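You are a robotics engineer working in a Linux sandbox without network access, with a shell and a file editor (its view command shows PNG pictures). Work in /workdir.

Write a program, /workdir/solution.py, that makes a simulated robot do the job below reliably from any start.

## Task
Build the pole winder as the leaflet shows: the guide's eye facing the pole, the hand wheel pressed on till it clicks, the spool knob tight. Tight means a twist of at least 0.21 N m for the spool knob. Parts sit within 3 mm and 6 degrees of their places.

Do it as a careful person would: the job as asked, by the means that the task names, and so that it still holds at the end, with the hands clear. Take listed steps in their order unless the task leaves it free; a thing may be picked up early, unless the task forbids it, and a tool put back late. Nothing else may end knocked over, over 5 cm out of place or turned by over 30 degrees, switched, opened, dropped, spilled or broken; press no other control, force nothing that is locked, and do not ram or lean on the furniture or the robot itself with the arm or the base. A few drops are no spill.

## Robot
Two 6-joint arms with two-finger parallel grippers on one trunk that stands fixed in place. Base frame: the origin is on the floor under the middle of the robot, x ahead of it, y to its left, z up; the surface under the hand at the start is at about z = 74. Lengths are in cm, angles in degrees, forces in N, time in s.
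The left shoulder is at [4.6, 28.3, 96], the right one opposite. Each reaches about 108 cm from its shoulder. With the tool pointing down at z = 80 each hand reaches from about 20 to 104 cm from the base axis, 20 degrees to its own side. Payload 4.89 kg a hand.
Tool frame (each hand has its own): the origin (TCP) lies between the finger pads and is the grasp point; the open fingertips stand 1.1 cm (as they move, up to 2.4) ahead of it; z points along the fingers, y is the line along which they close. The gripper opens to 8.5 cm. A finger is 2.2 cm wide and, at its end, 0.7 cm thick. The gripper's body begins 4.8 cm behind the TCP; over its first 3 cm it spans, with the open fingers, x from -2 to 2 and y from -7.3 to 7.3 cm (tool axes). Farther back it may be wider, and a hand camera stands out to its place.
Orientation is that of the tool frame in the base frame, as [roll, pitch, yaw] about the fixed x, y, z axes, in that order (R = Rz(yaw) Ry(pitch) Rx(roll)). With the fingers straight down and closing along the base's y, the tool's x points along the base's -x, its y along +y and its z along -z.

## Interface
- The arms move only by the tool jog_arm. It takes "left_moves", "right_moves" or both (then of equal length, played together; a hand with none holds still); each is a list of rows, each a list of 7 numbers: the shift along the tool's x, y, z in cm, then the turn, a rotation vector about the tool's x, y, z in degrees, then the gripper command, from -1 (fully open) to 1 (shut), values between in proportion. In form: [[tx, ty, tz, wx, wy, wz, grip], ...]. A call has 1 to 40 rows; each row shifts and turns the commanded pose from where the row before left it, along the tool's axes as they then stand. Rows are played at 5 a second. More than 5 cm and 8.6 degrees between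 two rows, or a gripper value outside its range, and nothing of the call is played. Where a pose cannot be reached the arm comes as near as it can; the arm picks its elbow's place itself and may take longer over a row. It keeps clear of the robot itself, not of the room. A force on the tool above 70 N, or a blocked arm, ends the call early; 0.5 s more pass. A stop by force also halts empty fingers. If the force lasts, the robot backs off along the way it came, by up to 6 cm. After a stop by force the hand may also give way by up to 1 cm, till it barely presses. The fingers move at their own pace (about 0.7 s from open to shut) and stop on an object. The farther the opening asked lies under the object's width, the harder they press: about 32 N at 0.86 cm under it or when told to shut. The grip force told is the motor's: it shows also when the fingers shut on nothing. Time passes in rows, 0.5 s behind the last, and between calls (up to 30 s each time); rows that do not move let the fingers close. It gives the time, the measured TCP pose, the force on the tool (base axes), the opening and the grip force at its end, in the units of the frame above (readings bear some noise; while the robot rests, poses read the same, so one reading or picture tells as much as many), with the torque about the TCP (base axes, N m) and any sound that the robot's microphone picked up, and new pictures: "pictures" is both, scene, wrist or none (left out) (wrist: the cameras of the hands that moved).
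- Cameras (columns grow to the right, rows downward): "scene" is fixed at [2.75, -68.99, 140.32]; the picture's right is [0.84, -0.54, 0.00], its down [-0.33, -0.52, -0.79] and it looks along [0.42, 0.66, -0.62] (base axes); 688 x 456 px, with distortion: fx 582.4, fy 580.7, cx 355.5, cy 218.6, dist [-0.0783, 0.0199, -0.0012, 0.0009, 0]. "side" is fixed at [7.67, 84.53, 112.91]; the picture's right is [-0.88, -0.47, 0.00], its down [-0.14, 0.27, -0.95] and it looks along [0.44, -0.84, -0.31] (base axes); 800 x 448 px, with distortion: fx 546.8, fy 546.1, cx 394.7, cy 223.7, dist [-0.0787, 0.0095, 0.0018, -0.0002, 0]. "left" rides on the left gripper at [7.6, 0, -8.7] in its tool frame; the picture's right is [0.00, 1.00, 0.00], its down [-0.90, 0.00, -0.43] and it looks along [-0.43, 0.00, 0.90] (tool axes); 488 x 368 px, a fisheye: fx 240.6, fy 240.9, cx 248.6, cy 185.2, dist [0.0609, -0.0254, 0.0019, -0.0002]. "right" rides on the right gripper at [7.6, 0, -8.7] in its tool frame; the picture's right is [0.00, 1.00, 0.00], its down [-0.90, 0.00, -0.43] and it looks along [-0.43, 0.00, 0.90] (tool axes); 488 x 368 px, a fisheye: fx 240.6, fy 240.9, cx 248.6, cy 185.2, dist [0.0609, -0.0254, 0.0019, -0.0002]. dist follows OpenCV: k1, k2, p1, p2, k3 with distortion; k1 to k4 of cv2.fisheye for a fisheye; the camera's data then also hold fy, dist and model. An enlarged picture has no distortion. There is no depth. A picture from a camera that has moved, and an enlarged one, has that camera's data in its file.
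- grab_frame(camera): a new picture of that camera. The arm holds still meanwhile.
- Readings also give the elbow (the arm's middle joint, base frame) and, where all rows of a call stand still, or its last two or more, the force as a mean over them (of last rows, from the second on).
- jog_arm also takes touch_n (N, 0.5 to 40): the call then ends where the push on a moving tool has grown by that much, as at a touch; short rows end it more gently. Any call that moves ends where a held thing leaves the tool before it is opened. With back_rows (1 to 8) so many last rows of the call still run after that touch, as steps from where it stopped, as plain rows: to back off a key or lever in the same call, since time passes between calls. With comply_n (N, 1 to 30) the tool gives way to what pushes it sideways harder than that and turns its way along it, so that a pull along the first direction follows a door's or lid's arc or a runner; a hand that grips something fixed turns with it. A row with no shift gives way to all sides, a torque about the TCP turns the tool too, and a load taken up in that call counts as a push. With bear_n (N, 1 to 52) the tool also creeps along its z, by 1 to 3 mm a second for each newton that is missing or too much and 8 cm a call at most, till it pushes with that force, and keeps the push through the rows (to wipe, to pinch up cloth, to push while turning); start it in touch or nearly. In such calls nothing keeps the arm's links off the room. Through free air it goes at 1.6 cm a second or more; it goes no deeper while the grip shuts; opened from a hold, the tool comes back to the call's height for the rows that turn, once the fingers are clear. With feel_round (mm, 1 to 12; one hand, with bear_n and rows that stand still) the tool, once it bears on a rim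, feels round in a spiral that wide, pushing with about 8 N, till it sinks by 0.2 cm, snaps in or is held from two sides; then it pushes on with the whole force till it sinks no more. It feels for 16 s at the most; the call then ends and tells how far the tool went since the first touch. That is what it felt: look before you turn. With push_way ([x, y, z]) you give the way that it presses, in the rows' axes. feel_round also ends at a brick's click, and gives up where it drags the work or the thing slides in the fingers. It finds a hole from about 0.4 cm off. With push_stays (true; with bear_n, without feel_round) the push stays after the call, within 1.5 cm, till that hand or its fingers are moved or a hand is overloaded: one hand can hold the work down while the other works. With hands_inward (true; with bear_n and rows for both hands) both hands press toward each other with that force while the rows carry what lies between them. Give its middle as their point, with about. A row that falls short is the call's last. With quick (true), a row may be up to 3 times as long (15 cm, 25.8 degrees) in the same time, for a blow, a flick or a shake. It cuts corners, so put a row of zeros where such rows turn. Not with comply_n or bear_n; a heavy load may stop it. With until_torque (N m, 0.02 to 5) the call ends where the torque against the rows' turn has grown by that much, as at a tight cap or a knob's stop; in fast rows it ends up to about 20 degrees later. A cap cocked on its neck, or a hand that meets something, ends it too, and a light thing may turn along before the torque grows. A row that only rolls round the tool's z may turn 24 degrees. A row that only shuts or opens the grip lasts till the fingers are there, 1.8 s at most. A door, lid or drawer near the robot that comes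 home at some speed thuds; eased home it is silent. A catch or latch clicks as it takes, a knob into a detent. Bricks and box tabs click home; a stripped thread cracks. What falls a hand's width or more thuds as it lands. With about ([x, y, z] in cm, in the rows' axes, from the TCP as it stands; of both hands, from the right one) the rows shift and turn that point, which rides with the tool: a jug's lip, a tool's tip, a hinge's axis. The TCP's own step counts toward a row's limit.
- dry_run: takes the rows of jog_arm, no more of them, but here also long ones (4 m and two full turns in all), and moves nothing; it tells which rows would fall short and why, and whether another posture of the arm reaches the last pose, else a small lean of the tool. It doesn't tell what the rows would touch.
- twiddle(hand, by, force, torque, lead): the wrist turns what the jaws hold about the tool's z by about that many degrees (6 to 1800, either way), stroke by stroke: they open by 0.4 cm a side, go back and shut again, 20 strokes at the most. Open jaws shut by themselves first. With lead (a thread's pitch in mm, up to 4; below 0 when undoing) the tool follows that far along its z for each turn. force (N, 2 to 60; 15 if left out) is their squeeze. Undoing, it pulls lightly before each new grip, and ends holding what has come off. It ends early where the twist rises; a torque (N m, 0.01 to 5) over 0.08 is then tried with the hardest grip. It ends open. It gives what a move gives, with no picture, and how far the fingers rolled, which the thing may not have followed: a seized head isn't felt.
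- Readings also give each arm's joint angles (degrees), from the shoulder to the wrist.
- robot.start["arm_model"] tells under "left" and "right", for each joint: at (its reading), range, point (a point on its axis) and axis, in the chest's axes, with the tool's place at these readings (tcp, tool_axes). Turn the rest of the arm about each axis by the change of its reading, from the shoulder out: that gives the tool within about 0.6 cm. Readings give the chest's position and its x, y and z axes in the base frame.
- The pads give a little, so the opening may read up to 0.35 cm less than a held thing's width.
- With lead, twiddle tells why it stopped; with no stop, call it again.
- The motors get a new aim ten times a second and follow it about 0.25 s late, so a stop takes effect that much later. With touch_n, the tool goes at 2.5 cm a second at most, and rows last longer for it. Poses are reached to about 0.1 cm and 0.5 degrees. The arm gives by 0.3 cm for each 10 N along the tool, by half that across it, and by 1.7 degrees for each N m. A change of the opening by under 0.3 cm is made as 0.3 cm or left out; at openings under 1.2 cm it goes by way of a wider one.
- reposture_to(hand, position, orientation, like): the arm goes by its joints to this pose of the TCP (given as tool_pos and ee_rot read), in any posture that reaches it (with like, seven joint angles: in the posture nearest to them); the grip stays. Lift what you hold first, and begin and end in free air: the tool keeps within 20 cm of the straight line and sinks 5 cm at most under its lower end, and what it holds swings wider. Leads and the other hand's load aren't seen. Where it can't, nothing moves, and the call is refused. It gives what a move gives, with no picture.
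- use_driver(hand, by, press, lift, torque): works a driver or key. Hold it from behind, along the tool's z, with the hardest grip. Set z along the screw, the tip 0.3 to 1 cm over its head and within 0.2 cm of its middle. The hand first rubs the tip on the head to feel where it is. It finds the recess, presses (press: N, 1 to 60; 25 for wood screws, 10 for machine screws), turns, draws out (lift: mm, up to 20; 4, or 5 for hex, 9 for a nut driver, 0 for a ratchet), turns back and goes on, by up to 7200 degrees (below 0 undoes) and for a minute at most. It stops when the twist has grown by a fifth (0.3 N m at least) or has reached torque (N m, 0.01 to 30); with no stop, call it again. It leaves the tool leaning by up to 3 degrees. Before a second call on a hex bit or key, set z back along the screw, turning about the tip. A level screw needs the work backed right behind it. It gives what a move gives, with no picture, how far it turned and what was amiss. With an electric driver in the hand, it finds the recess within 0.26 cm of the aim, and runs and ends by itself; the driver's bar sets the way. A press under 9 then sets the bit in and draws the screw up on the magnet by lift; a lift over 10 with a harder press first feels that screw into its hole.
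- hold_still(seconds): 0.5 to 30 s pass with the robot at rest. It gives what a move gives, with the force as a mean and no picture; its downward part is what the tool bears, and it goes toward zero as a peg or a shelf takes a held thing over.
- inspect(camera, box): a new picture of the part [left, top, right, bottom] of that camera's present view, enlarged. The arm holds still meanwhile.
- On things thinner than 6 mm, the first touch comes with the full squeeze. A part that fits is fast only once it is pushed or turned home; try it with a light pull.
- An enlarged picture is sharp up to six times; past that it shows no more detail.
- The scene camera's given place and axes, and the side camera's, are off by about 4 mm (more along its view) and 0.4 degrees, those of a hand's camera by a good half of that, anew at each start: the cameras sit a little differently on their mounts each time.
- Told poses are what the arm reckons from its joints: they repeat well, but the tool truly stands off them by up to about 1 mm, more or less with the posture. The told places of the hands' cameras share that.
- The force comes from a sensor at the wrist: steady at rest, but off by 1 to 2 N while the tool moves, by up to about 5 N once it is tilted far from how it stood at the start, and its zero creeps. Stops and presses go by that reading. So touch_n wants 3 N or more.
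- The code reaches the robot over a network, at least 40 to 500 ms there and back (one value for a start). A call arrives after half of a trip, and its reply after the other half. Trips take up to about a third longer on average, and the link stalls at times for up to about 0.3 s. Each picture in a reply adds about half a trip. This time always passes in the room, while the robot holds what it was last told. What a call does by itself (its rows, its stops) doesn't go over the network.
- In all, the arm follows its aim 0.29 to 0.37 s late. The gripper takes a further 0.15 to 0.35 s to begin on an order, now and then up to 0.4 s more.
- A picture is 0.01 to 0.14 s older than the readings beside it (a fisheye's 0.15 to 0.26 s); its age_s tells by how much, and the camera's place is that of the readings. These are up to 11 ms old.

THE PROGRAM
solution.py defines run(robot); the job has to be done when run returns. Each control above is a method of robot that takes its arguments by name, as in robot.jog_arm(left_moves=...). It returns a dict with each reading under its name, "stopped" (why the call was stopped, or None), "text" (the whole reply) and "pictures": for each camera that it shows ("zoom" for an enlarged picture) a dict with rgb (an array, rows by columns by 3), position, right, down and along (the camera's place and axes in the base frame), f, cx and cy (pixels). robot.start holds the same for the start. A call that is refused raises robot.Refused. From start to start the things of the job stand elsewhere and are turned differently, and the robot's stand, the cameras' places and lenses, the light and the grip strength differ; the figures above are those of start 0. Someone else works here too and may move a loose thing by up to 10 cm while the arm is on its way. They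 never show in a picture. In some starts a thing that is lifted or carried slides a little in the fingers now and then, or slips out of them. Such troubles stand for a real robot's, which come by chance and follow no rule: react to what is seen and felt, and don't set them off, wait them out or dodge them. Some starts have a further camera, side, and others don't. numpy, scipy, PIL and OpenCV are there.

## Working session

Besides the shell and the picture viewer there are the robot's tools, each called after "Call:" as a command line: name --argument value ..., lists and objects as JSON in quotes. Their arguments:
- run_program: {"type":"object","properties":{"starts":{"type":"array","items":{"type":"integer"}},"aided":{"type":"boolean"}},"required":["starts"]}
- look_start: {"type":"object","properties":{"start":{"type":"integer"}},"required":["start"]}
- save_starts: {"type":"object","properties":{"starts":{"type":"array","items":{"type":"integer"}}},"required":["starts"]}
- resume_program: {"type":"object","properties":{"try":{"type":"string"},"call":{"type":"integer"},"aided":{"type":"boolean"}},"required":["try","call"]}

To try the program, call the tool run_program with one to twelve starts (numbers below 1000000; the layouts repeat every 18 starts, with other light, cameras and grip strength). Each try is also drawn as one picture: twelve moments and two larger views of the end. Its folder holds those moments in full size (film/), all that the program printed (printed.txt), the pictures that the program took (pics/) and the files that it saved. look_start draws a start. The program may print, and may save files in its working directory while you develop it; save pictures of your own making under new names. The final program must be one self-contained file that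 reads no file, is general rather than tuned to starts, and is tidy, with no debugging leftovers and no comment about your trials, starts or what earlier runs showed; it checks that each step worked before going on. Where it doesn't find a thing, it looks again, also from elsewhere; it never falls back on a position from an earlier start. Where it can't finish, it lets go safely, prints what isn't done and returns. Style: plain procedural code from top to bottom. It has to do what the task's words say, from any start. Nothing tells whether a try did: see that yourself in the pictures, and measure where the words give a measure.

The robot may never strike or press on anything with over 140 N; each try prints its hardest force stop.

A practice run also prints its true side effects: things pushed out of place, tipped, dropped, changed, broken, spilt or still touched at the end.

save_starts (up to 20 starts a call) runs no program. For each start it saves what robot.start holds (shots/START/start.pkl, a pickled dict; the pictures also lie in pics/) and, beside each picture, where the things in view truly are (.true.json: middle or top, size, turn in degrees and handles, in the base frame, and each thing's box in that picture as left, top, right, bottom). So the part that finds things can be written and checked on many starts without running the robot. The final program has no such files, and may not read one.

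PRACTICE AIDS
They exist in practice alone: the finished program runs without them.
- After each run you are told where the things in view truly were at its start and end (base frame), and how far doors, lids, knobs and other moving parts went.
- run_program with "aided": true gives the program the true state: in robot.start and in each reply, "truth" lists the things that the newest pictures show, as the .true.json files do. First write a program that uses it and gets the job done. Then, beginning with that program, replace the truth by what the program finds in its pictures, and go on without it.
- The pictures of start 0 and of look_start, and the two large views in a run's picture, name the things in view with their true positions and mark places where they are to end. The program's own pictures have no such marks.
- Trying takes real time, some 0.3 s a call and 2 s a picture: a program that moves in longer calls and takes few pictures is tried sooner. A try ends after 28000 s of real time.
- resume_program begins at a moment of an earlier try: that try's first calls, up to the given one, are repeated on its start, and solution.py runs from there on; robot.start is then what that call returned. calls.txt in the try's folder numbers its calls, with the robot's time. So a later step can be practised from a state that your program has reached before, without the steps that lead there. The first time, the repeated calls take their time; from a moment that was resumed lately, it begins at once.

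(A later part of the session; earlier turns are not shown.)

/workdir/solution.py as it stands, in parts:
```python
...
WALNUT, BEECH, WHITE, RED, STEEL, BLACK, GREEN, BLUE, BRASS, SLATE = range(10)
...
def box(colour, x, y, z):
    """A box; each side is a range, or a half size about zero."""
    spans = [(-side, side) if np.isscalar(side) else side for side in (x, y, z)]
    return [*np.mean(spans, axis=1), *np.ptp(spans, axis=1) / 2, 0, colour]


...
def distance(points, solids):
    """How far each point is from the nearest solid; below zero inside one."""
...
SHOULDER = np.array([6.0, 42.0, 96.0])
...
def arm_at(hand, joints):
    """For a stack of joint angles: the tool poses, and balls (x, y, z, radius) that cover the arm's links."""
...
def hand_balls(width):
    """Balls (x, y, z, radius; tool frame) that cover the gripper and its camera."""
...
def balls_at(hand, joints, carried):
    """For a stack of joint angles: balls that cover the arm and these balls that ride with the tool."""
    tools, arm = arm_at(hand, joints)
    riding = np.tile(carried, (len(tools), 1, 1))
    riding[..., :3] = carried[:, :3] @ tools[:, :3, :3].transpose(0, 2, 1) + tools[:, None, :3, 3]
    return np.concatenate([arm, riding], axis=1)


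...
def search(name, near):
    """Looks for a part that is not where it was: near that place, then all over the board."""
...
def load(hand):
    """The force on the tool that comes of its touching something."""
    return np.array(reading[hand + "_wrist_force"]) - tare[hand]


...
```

```bash
cd /workdir && export OMP_NUM_THREADS=1 && cp keep/final_b.py solution.py && cat > /tmp/t3.py <<'EOF'
exec(open('dev/off.py').read())
import re
from collections import Counter
o=pickle.load(open('runs/042_start0/dry.pkl','rb'))
print(Counter(re.search(r'\(row \d+: ([^;]*)',t).group(1) for _,_,t in o if 'short' in t))
room = np.array([box(BLACK, (-20, 19), 62, (0, 82)), box(BLACK, (-20, 11), 12, (0, 170))])
hb=hand_balls(8.5)
for hand,js,t in o:
    if 'body' not in t:continue
    k=int(re.search(r'\(row (\d+)',t).group(1));B=balls_at('left',js[k:k+1],hb)[0]
    nb=len(B)-len(hb);T=arm_at('left',js[k:k+1])[0][0]
    def cl(sol,lo=0):
        d=distance(B[lo:,:3],np.array(sol))-B[lo:,3];return d.min(),lo+d.argmin()
    def seg(a,b,lo):
        u=np.clip((B[lo:,:3]-a)@(b-a)/((b-a)@(b-a)),0,1);d=np.linalg.norm(B[lo:,:3]-a-u[:,None]*(b-a),axis=1)-B[lo:,3];return d.min(),lo+d.argmin()
    print(hand[0],T[:3,3].round(0),js[k].round(0),'room %.1f (%d)'%cl(room),'| post %.1f (%d)'%seg(np.array([6,42,80.]),SHOULDER,13),'| housing %.1f (%d)'%seg(SHOULDER,B[0,:3],13),'| upper %.1f (%d)'%seg(B[0,:3],B[5,:3],15))
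print(nb)
EOF
python /tmp/t3.py
```

```text
Counter({"the arm would meet the robot's body": 70, 'the arm would meet the other arm': 5})
l [26. -7. 78.] [ 64.  42. 135. 218. 112.  83.] room -8.8 (14) | post 25.9 (13) | housing 26.0 (13) | upper 22.1 (15)
l [22. 44. 98.] [-23. -74. 153. 102. 113.  46.] room -1.7 (4) | post 9.1 (64) | housing 7.2 (20) | upper 7.2 (20)
r [28. 27. 95.] [-44. -38. 145.  69.  59. -29.] room -4.6 (5) | post 17.3 (20) | housing 8.0 (20) | upper 7.1 (20)
r [17. 17. 81.] [  56.    4.  144.  130.  111. -130.] room -3.8 (46) | post 21.1 (13) | housing 20.2 (13) | upper 25.5 (39)
l [ 24.  39. 101.] [-61. -51. 136.  63.  81. -60.] room -12.2 (5) | post 15.1 (20) | housing 7.6 (31) | upper 7.4 (31)
l [18. 38. 88.] [ -30.  -11.  145.   84.   98. -119.] room 2.0 (53) | post 8.7 (31) | housing 6.7 (38) | upper 8.5 (38)
l [15. 28. 83.] [ 28.   3. 142.  97. 102.  26.] room -2.2 (23) | post 12.6 (53) | housing 13.3 (20) | upper 13.3 (20)
r [24. 37. 94.] [-39. -26. 139.  75.  87.  31.] room 1.1 (5) | post 13.0 (64) | housing 7.7 (53) | upper 8.1 (53)
l [20. -4. 81.] [ 66.  32. 100.  99. 108.   1.] room -3.4 (23) | post 44.2 (20) | housing 43.4 (20) | upper 37.8 (20)
r [26. 42. 93.] [-46. -43. 145.  90.  87.  90.] room -7.0 (5) | post 15.1 (60) | housing 8.0 (60) | upper 8.0 (60)
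r [21. 13. 80.] [ 54.  10. 138. 133. 110. -60.] room -4.4 (14) | post 25.1 (13) | housing 24.3 (13) | upper 28.6 (43)
r [15. 52. 92.] [-83. -29. 143.  83. 103.  93.] room 3.4 (5) | post 9.7 (45) | housing 7.0 (64) | upper 8.0 (64)
l [ 25.  49. 106.] [-69. -54. 131.  77.  85.  21.] room -10.8 (5) | post 18.0 (53) | housing 13.8 (53) | upper 13.9 (53)
l [27. 43. 93.] [-73. -39. 146.  75.  73. -58.] room -6.1 (5) | post 11.4 (20) | housing 6.5 (20) | upper 7.1 (20)
l [21. -4. 80.] [ 59.  32. 100. 100.  95.  -2.] room -3.1 (5) | post 44.7 (20) | housing 43.3 (20) | upper 37.8 (20)
r [25. 38. 98.] [-35. -63. 145.  88.  89.  62.] room -9.0 (5) | post 12.5 (60) | housing 7.3 (64) | upper 7.6 (64)
r [19. 51. 76.] [-35.  22. 146. 120. 123. 101.] room -3.2 (45) | post 11.8 (53) | housing 18.1 (60) | upper 20.3 (65)
l [21. 25. 96.] [ -7. -64. 148.  89.  78. -33.] room 6.5 (4) | post 12.7 (20) | housing 7.2 (20) | upper 7.4 (20)
r [ 24.  29. 104.] [-37. -51. 132.  59.  71.  -5.] room -7.3 (5) | post 16.9 (64) | housing 8.0 (53) | upper 8.0 (53)
r [ 24.  48. 100.] [-58. -64. 143.  92.  93. -69.] room -16.1 (5) | post 15.4 (20) | housing 9.7 (42) | upper 9.7 (42)
r [27. 55. 93.] [ -16.  -11.  157.  147.  147. -131.] room 7.5 (0) | post 12.7 (13) | housing 11.3 (13) | upper 20.2 (16)
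l [ 23.  48. 100.] [-72. -38. 133.  68.  87. -75.] room -5.7 (5) | post 16.9 (31) | housing 7.8 (31) | upper 7.8 (31)
r [21. 27. 78.] [ 40.  22. 135. 106. 118. 126.] room -3.1 (53) | post 17.0 (45) | housing 21.5 (60) | upper 22.7 (60)
r [23. 16. 79.] [ 61.  20. 136. 129. 131.  26.] room -7.7 (14) | post 24.9 (20) | housing 25.0 (13) | upper 26.2 (20)
r [20. 26. 97.] [-15. -21. 135.  65.  76. 157.] room 6.2 (5) | post 16.2 (38) | housing 8.3 (23) | upper 8.3 (23)
l [ 24.  32. 100.] [-44. -46. 136.  62.  74. 140.] room -7.9 (5) | post 16.6 (38) | housing 7.7 (23) | upper 7.7 (23)
l [25. 13. 78.] [ 65.  27. 143. 162. 139. -97.] room -8.4 (15) | post 21.7 (13) | housing 20.8 (14) | upper 27.8 (15)
r [18. 27. 94.] [ 11. -45. 145.  90.  91. -74.] room 7.5 (0) | post 14.7 (20) | housing 8.4 (42) | upper 8.4 (42)
l [16. 37. 85.] [  9. -12. 150.  96. 114.  -8.] room 0.9 (23) | post 10.0 (31) | housing 8.2 (20) | upper 10.4 (20)
l [19. 42. 98.] [-37. -36. 136.  70. 102.  63.] room -2.6 (5) | post 9.3 (45) | housing 7.1 (53) | upper 9.9 (53)
l [ 21.  45. 113.] [-68. -54. 119.  58.  90. -80.] room -11.3 (5) | post 20.9 (31) | housing 16.3 (31) | upper 14.9 (31)
r [25. 54. 92.] [ -96.   -5.  138.   72.   74. -164.] room 5.2 (20) | post 15.8 (38) | housing 8.1 (23) | upper 8.1 (23)
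l [29.  9. 79.] [ 62.  28. 136. 158. 139.  52.] room -8.0 (14) | post 26.3 (13) | housing 25.6 (13) | upper 31.2 (15)
l [29. -5. 87.] [  71.   29.  120.  151.  146. -118.] room -10.0 (14) | post 36.1 (13) | housing 35.5 (13) | upper 37.0 (15)
l [13. 28. 86.] [ 30. -32. 154. 104. 102. -57.] room 1.6 (45) | post 10.2 (20) | housing 8.7 (43) | upper 8.8 (43)
l [28. 45. 94.] [-78. -56. 148.  77.  72. 129.] room -10.0 (6) | post 15.9 (35) | housing 7.8 (57) | upper 7.8 (57)
r [22. 12. 78.] [ 65.  28. 125. 114. 130. -69.] room -6.8 (14) | post 28.9 (23) | housing 31.6 (42) | upper 33.6 (43)
l [15. 45. 97.] [  -3.  -39.  146.   75.  131. -119.] room 7.5 (0) | post 7.5 (23) | housing 7.5 (23) | upper 12.2 (57)
r [18. -2. 84.] [  74.   22.  115.  120.  120. -154.] room -11.4 (14) | post 38.8 (13) | housing 38.3 (14) | upper 40.2 (15)
l [ 18.  36. 103.] [-21. -54. 133.  67.  99. 122.] room -1.3 (5) | post 13.5 (45) | housing 7.7 (45) | upper 7.9 (53)
r [ 24.  48. 101.] [-64. -55. 137.  80.  90.  34.] room -14.0 (5) | post 14.3 (64) | housing 10.5 (53) | upper 11.1 (53)
l [29.  5. 77.] [ 66.  37. 118. 123. 144.  86.] room -5.5 (14) | post 37.5 (13) | housing 36.9 (14) | upper 39.6 (15)
l [23. 42. 95.] [-51. -41. 141.  77.  90.  23.] room -7.0 (5) | post 11.6 (64) | housing 7.6 (53) | upper 8.7 (53)
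l [ 18.  44. 114.] [-64. -54. 117.  56.  99.  33.] room -13.4 (5) | post 19.1 (53) | housing 18.1 (53) | upper 18.1 (31)
l [20. 36. 97.] [-16. -62. 145.  85.  99.  48.] room 1.8 (4) | post 9.6 (64) | housing 7.3 (64) | upper 9.6 (20)
l [ 27.  38. 103.] [ -60.  -30.  130.   53.   73. -144.] room -1.6 (5) | post 17.8 (42) | housing 8.6 (31) | upper 7.7 (31)
r [ 21.  31. 101.] [-16. -54. 137.  77.  86. -69.] room 1.6 (5) | post 16.2 (20) | housing 8.4 (31) | upper 8.4 (31)
l [20. 54. 99.] [-92. -62. 142.  82.  87. -50.] room -9.2 (6) | post 13.4 (20) | housing 8.3 (31) | upper 8.3 (31)
l [ 23.  37. 100.] [-33. -48. 136.  76.  90. -85.] room -5.2 (5) | post 15.1 (31) | housing 8.0 (31) | upper 8.1 (31)
l [19. 42. 95.] [-25. -45. 144.  83. 109. 120.] room -1.8 (5) | post 9.6 (45) | housing 6.9 (60) | upper 7.9 (64)
l [21. 26. 79.] [  54.   13.  153.  142.  131. -134.] room -4.5 (15) | post 15.3 (13) | housing 14.1 (13) | upper 22.4 (17)
l [18. 32. 97.] [  5. -60. 144.  86.  99.  79.] room 7.5 (0) | post 10.7 (60) | housing 7.0 (64) | upper 8.1 (64)
l [ 18.  42. 104.] [-64. -49. 130.  57.  96. -43.] room -11.5 (5) | post 11.8 (53) | housing 7.9 (23) | upper 7.2 (31)
r [23. 42. 87.] [-40. -33. 151. 100.  97.  74.] room -1.7 (5) | post 11.3 (60) | housing 8.1 (64) | upper 8.8 (64)
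l [16. 11. 82.] [ 30.   4. 141. 117.  68.  18.] room -2.6 (45) | post 22.7 (13) | housing 20.1 (20) | upper 20.1 (20)
r [ 26.  46. 101.] [ -63.  -56.  137.   79.   83. -119.] room -14.0 (5) | post 15.7 (42) | housing 9.0 (23) | upper 9.0 (23)
l [ 26.  48. 107.] [-58. -61. 134.  87.  89. -38.] room -15.3 (5) | post 19.4 (20) | housing 15.6 (31) | upper 15.6 (31)
r [ 19.  43. 103.] [-57. -48. 131.  61.  98. -18.] room -10.7 (5) | post 11.4 (53) | housing 8.0 (31) | upper 7.9 (31)
l [18. 21. 83.] [ 46.  -5. 146. 122. 108.  32.] room -2.2 (23) | post 19.4 (13) | housing 16.5 (20) | upper 16.5 (20)
l [21.  9. 78.] [ 61.  23. 125. 119. 116. -48.] room -4.2 (14) | post 31.4 (31) | housing 32.4 (13) | upper 34.2 (42)
r [ 23.  33. 104.] [-38. -64. 134.  69.  79.  11.] room -10.9 (5) | post 15.4 (64) | housing 8.5 (53) | upper 8.5 (53)
l [24. 35. 83.] [-36. -30. 157. 107.  83. -67.] room -0.1 (5) | post 10.9 (20) | housing 8.2 (43) | upper 8.2 (43)
r [17. 53. 96.] [ -50.  -57.  152.  100.  118. -111.] room -12.5 (5) | post 8.6 (38) | housing 8.3 (38) | upper 13.1 (35)
r [21. -4. 79.] [  76.   37.  133.  191.  135. -129.] room -14.7 (15) | post 27.5 (13) | housing 27.0 (13) | upper 27.7 (15)
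l [14. 23. 82.] [ 48.  -8. 150. 123. 107. 151.] room -2.1 (53) | post 16.7 (13) | housing 15.6 (13) | upper 18.4 (61)
r [ 16.  37. 107.] [-54. -43. 126.  42.  96.  34.] room -8.0 (5) | post 13.3 (45) | housing 8.3 (23) | upper 7.4 (31)
r [ 18.  51. 100.] [-57. -63. 145.  91. 110. 101.] room -15.9 (5) | post 11.2 (60) | housing 9.1 (60) | upper 10.5 (64)
r [ 19.  50. 112.] [-57. -67. 131.  85. 106. -68.] room -16.9 (5) | post 17.9 (31) | housing 16.2 (31) | upper 17.2 (23)
l [ 22.  40. 104.] [-65. -55. 131.  58.  86. -44.] room -13.7 (5) | post 14.2 (53) | housing 9.0 (31) | upper 8.2 (31)
r [16. -6. 99.] [ 84.   7. 123. 143. 137. 115.] room -13.0 (15) | post 34.1 (13) | housing 33.5 (14) | upper 36.8 (15)
18
```

```bash
cd /workdir && wc -l src/*.py
```

```text
   58 src/a_head.py
  165 src/b_shapes.py
  282 src/c_fit.py
   90 src/d_arm.py
   82 src/e_move.py
  200 src/f_world.py
  251 src/g_plan.py
  223 src/h_look.py
  426 src/i_hands.py
  128 src/j_job.py
 1905 total
```

```bash
cd /workdir && cat src/a_head.py src/d_arm.py src/e_move.py
```

```text
"""Builds the pole winder of the leaflet with two arms and their hand cameras.

Every part is known by its shape. Its pose (a 4x4 matrix in the base frame, cm) is found by fitting
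the edges of that shape to pictures: where it lies, how it sits in the fingers and where it ended up.
"""
from itertools import islice, product

import cv2
import numpy as np
from scipy.spatial.transform import Rotation

HANDS = ("left", "right")
X, Y, Z = np.eye(3)


# ---------------------------------------------------------------- poses

def pose(xyz=(0, 0, 0), turn=(0, 0, 0)):
    """The pose with this origin and this rotation vector (degrees)."""
    T = np.eye(4)
    T[:3, :3] = cv2.Rodrigues(np.radians(np.asarray(turn, float)))[0]
    T[:3, 3] = xyz
    return T


def inverse(T):
    back = np.eye(4)
    back[:3, :3] = T[:3, :3].T
    back[:3, 3] = -T[:3, 3] @ T[:3, :3]
    return back


def apply(T, points):
    return np.asarray(points, float) @ T[:3, :3].T + T[:3, 3]


def shifted(T, by):
    """The pose moved along the base axes."""
    return pose(by) @ T


def turn_of(T):
    return Rotation.from_matrix(T[:3, :3]).as_rotvec(degrees=True)


def unit(v):
    return np.asarray(v, float) / max(np.linalg.norm(v), 1e-9)


def angle(a, b):
    return np.degrees(np.arccos(np.clip(unit(a) @ unit(b), -1, 1)))


def gap(A, B):
    """Distance and angle between two poses."""
    return np.linalg.norm(A[:3, 3] - B[:3, 3]), np.linalg.norm(turn_of(inverse(A) @ B))


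# ---------------------------------------------------------------- the arms' geometry

SHOULDER = np.array([6.0, 42.0, 96.0])
UPPER_ARM, FOREARM, WRIST_ASIDE, WRIST_LINK, TOOL_LENGTH = 42.5, 39.2, 13.35, 10.0, 24.2
JOINT_LOW = np.array([-100, -85, 8, -60, 22, -168])
JOINT_HIGH = np.array([110, 105, 158, 265, 158, 168])
WIDE_OPEN = 8.5
CAMERA = pose((7.6, 0, -8.7), -25.5 * Y) @ pose(turn=90 * Z)    # in the tool frame


def side_of(hand):
    return 1 if hand == "left" else -1


def joints_for(hand, tools):
    """Joint angles for a stack of tool poses, elbow up; nan where the arm is too short."""
    side = side_of(hand)
    way = tools[:, :3, 2]
    wrist = tools[:, :3, 3] - TOOL_LENGTH * way - SHOULDER * [1, side, 1]
    with np.errstate(invalid="ignore", divide="ignore"):
        heading = np.arctan2(wrist[:, 1], wrist[:, 0]) + side * np.arcsin(WRIST_ASIDE / np.hypot(*wrist[:, :2].T))
        ahead = np.column_stack([np.cos(heading), np.sin(heading), 0 * heading])
        aside = np.cross(Z, ahead)
        bone = np.cross(way, aside)
        bone /= np.linalg.norm(bone, axis=1, keepdims=True)
        out, up = ((wrist - WRIST_LINK * bone) * ahead).sum(1), (wrist - WRIST_LINK * bone)[:, 2]
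        elbow = np.arccos((out ** 2 + up ** 2 - UPPER_ARM ** 2 - FOREARM ** 2) / (2 * UPPER_ARM * FOREARM))
        lift = np.arctan2(out, up) - np.arctan2(FOREARM * np.sin(elbow), UPPER_ARM + FOREARM * np.cos(elbow))
        pitch = np.arctan2(bone[:, 2], (bone * ahead).sum(1))
        swing = np.arccos(np.clip(-side * (way * aside).sum(1), -1, 1))
        roll = np.arctan2(-side * (tools[:, :3, 1] * bone).sum(1), -(tools[:, :3, 0] * bone).sum(1))
    return np.degrees(np.column_stack([-side * heading, lift, elbow, lift + elbow + pitch, swing, roll]))


def arm_at(hand, joints):
    """For a stack of joint angles: the tool poses, and balls (x, y, z, radius) that cover the arm's links."""
    side = side_of(hand)
    heading, lift, elbow, bend, swing, roll = np.radians(joints).T[:, :, None]
    ahead = np.cos(heading) * X - side * np.sin(heading) * Y
    inward = -side * np.cross(Z, ahead)
    shoulder = SHOULDER * [1, side, 1] + 0 * ahead
    knee = shoulder + UPPER_ARM * (np.sin(lift) * ahead + np.cos(lift) * Z)
    cuff = knee + FOREARM * (np.sin(lift + elbow) * ahead + np.cos(lift + elbow) * Z)
    bone = np.cos(bend - lift - elbow) * ahead + np.sin(bend - lift - elbow) * Z
    wrist = cuff + WRIST_ASIDE * inward + WRIST_LINK * bone
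    way = np.cos(swing) * inward + side * np.sin(swing) * np.cross(bone, inward)
    x = -np.cos(roll) * bone + side * np.sin(roll) * np.cross(way, bone)
    tools = np.tile(np.eye(4), (len(joints), 1, 1))
    tools[:, :3] = np.stack([x, np.cross(way, x), way, wrist + TOOL_LENGTH * way], axis=2)
    links = [(shoulder + 13.8 * inward, knee + 13.8 * inward, 6.5, 6), (knee, cuff, 5.5, 7),
             (cuff + 7 * inward, cuff + WRIST_ASIDE * inward, 5.5, 2), (wrist - 2 * way, wrist + 8 * way, 5, 3)]
    balls = [np.column_stack([a + share * (b - a), np.full(len(a), radius)])
             for a, b, radius, count in links for share in np.linspace(0, 1, count)]
    return tools, np.stack(balls, axis=1)


def joint_room(joints):
    """Degrees to the nearest end of a joint's range; below zero out of reach."""
    return np.nan_to_num(np.minimum(joints - JOINT_LOW, JOINT_HIGH - joints).min(1), nan=-99)


def fingertip(width):
    """How far the fingertips stand ahead of the tool's origin at this opening."""
    return np.sqrt(5.75 ** 2 - (width / 2 - 0.565) ** 2) - 3.3


def hand_solids(width):
    """The gripper, its plug box and the back of its camera (tool frame), for what they hide."""
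    tip, inner = fingertip(width), width / 2
    fingers = [solid for s in SIDES for solid in (
        box(BLACK, 1.15, (s * (inner + 0.02), s * (inner + 0.8)), (tip - 3.8, tip + 0.05)),
        box(BLACK, 1.0, (s * (inner + 0.5), s * (inner + 1.7)), (tip - 3.8, tip - 1.6)),
        box(BLACK, 2.0, (s * (inner + 0.1), s * (inner + 3.3)), (-9, tip - 3.8)))]
    return np.array([*fingers, box(BLACK, 3, 4, (-14, -6)), rod(BLACK, 4, (-30, -9.8)),
                     box(BLACK, (-5.6, -3), 1.8, (-12.5, -7.8)), box(BLACK, (3, 10), 1.5, (-12, -9.8))])


def hand_balls(width):
    """Balls (x, y, z, radius; tool frame) that cover the gripper and its camera."""
    tip, inner = fingertip(width), width / 2
    balls = [(0, 0, -10, 4), (0, 0, -13.5, 4.3), (8.3, 0, -10.2, 2.6), (5.5, 0, -12, 2), (0, 0, -7, 2.1)]
    for s in SIDES:
        balls += [(x, s * (inner + 0.37), tip - back, 0.37) for x in (-0.78, 0, 0.78) for back in (0.32, 1.1, 2.2, 3.3)]
        balls += [(-4.3, s * 0.7, z, 1.4) for z in (-9.2, -11.2)]
        for x in (-0.7, 0.7):
            balls += [(x, s * (inner + 1), tip - 2.8, 0.7), (x, s * (inner + 1.9), tip - 5, 1.3),
                      (x, s * (inner / 2 + 3.6), -7.5, 1.6), (x, s * (inner / 2 + 1.6), -5.8, 1.3)]
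    return np.array(balls, float)


# ---------------------------------------------------------------- talking to the robot

link = {}       # "robot": the robot itself
reading = {}    # its newest readings
order = {}      # hand -> the gripper command in force
tare = {}       # hand -> the force that it read before it touched anything
sounds = []     # what the microphone has picked up
skew = {}       # hand -> by how many degrees its joints truly stand off their readings


def call(control, **arguments):
    reply = getattr(link["robot"], control)(**arguments)
    reading.update(reply)
    sounds.extend(reply.get("heard", "").replace(",", " ").split())
    return reply


def truly(hand, T, sign=1):
    """The true pose of a tool that the arm reckons to be at T; with sign -1, the other way round."""
    joints = joints_for(hand, T[None])
    return T if np.isnan(joints).any() else arm_at(hand, joints + sign * skew[hand])[0][0]


def tool(hand):
    T = pose(reading[hand + "_tool_pos"])
    T[:3, :3] = Rotation.from_euler("xyz", reading[hand + "_ee_rot"], degrees=True).as_matrix()
    return truly(hand, T)


def opening(hand):
    return reading[hand + "_width"]


def between(A, B, share):
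    """The pose this share of the way from A to B."""
    T = A @ pose(turn=share * turn_of(inverse(A) @ B))
    T[:3, 3] = A[:3, 3] + share * (B[:3, 3] - A[:3, 3])
    return T


def rows_through(hand, poses, step):
    """Rows that lead the tool from the first pose along the others at about step (cm a row), easing in and out."""
    poses = [truly(hand, T, -1) for T in poses]
    legs = [gap(a, b) for a, b in zip(poses, poses[1:])]
    marks = np.cumsum([0] + [max(far / step, turn / min(8, 4 * step), 1e-6) for far, turn in legs])
    count = int(np.ceil(marks[-1]))
    paces = np.array([0.3, 0.7] + [1.0] * (count - 2) + [0.7, 0.3] if count > 2 and step > 1 else [1.0] * count)
    rows, last = [], poses[0]
    for mark in np.cumsum(paces) / paces.sum() * marks[-1]:
        k = min(np.searchsorted(marks, mark), len(poses) - 1)
        here = between(poses[k - 1], poses[k], (mark - marks[k - 1]) / (marks[k] - marks[k - 1]))
        change = inverse(last) @ here
        rows.append([float(v) for v in (*change[:3, 3], *turn_of(change), order[hand])])
        last = here
    return rows


def still(hand, count):
    return [[0.0] * 6 + [order[hand]]] * count


def play(hand, rows, **options):
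    """Plays the rows; False if they were stopped."""
    return not any(call("jog_arm", **{hand + "_moves": rows[first:first + 40]}, **options)["stopped"]
                   for first in range(0, len(rows), 40))


def move(hand, poses, step=2.0, **options):
    """Leads the tool along the poses and lets it come to rest; False if it was stopped or fell short."""
    rows = rows_through(hand, [tool(hand), *poses], step) + still(hand, 3)
    return play(hand, rows, **options) and gap(tool(hand), poses[-1])[0] < 0.6


def order_opening(hand, width):
    order[hand] = float(np.clip(1 - 2 * width / WIDE_OPEN, -1, 1))


def set_opening(hand, width):
    order_opening(hand, width)
    play(hand, still(hand, 4))
```

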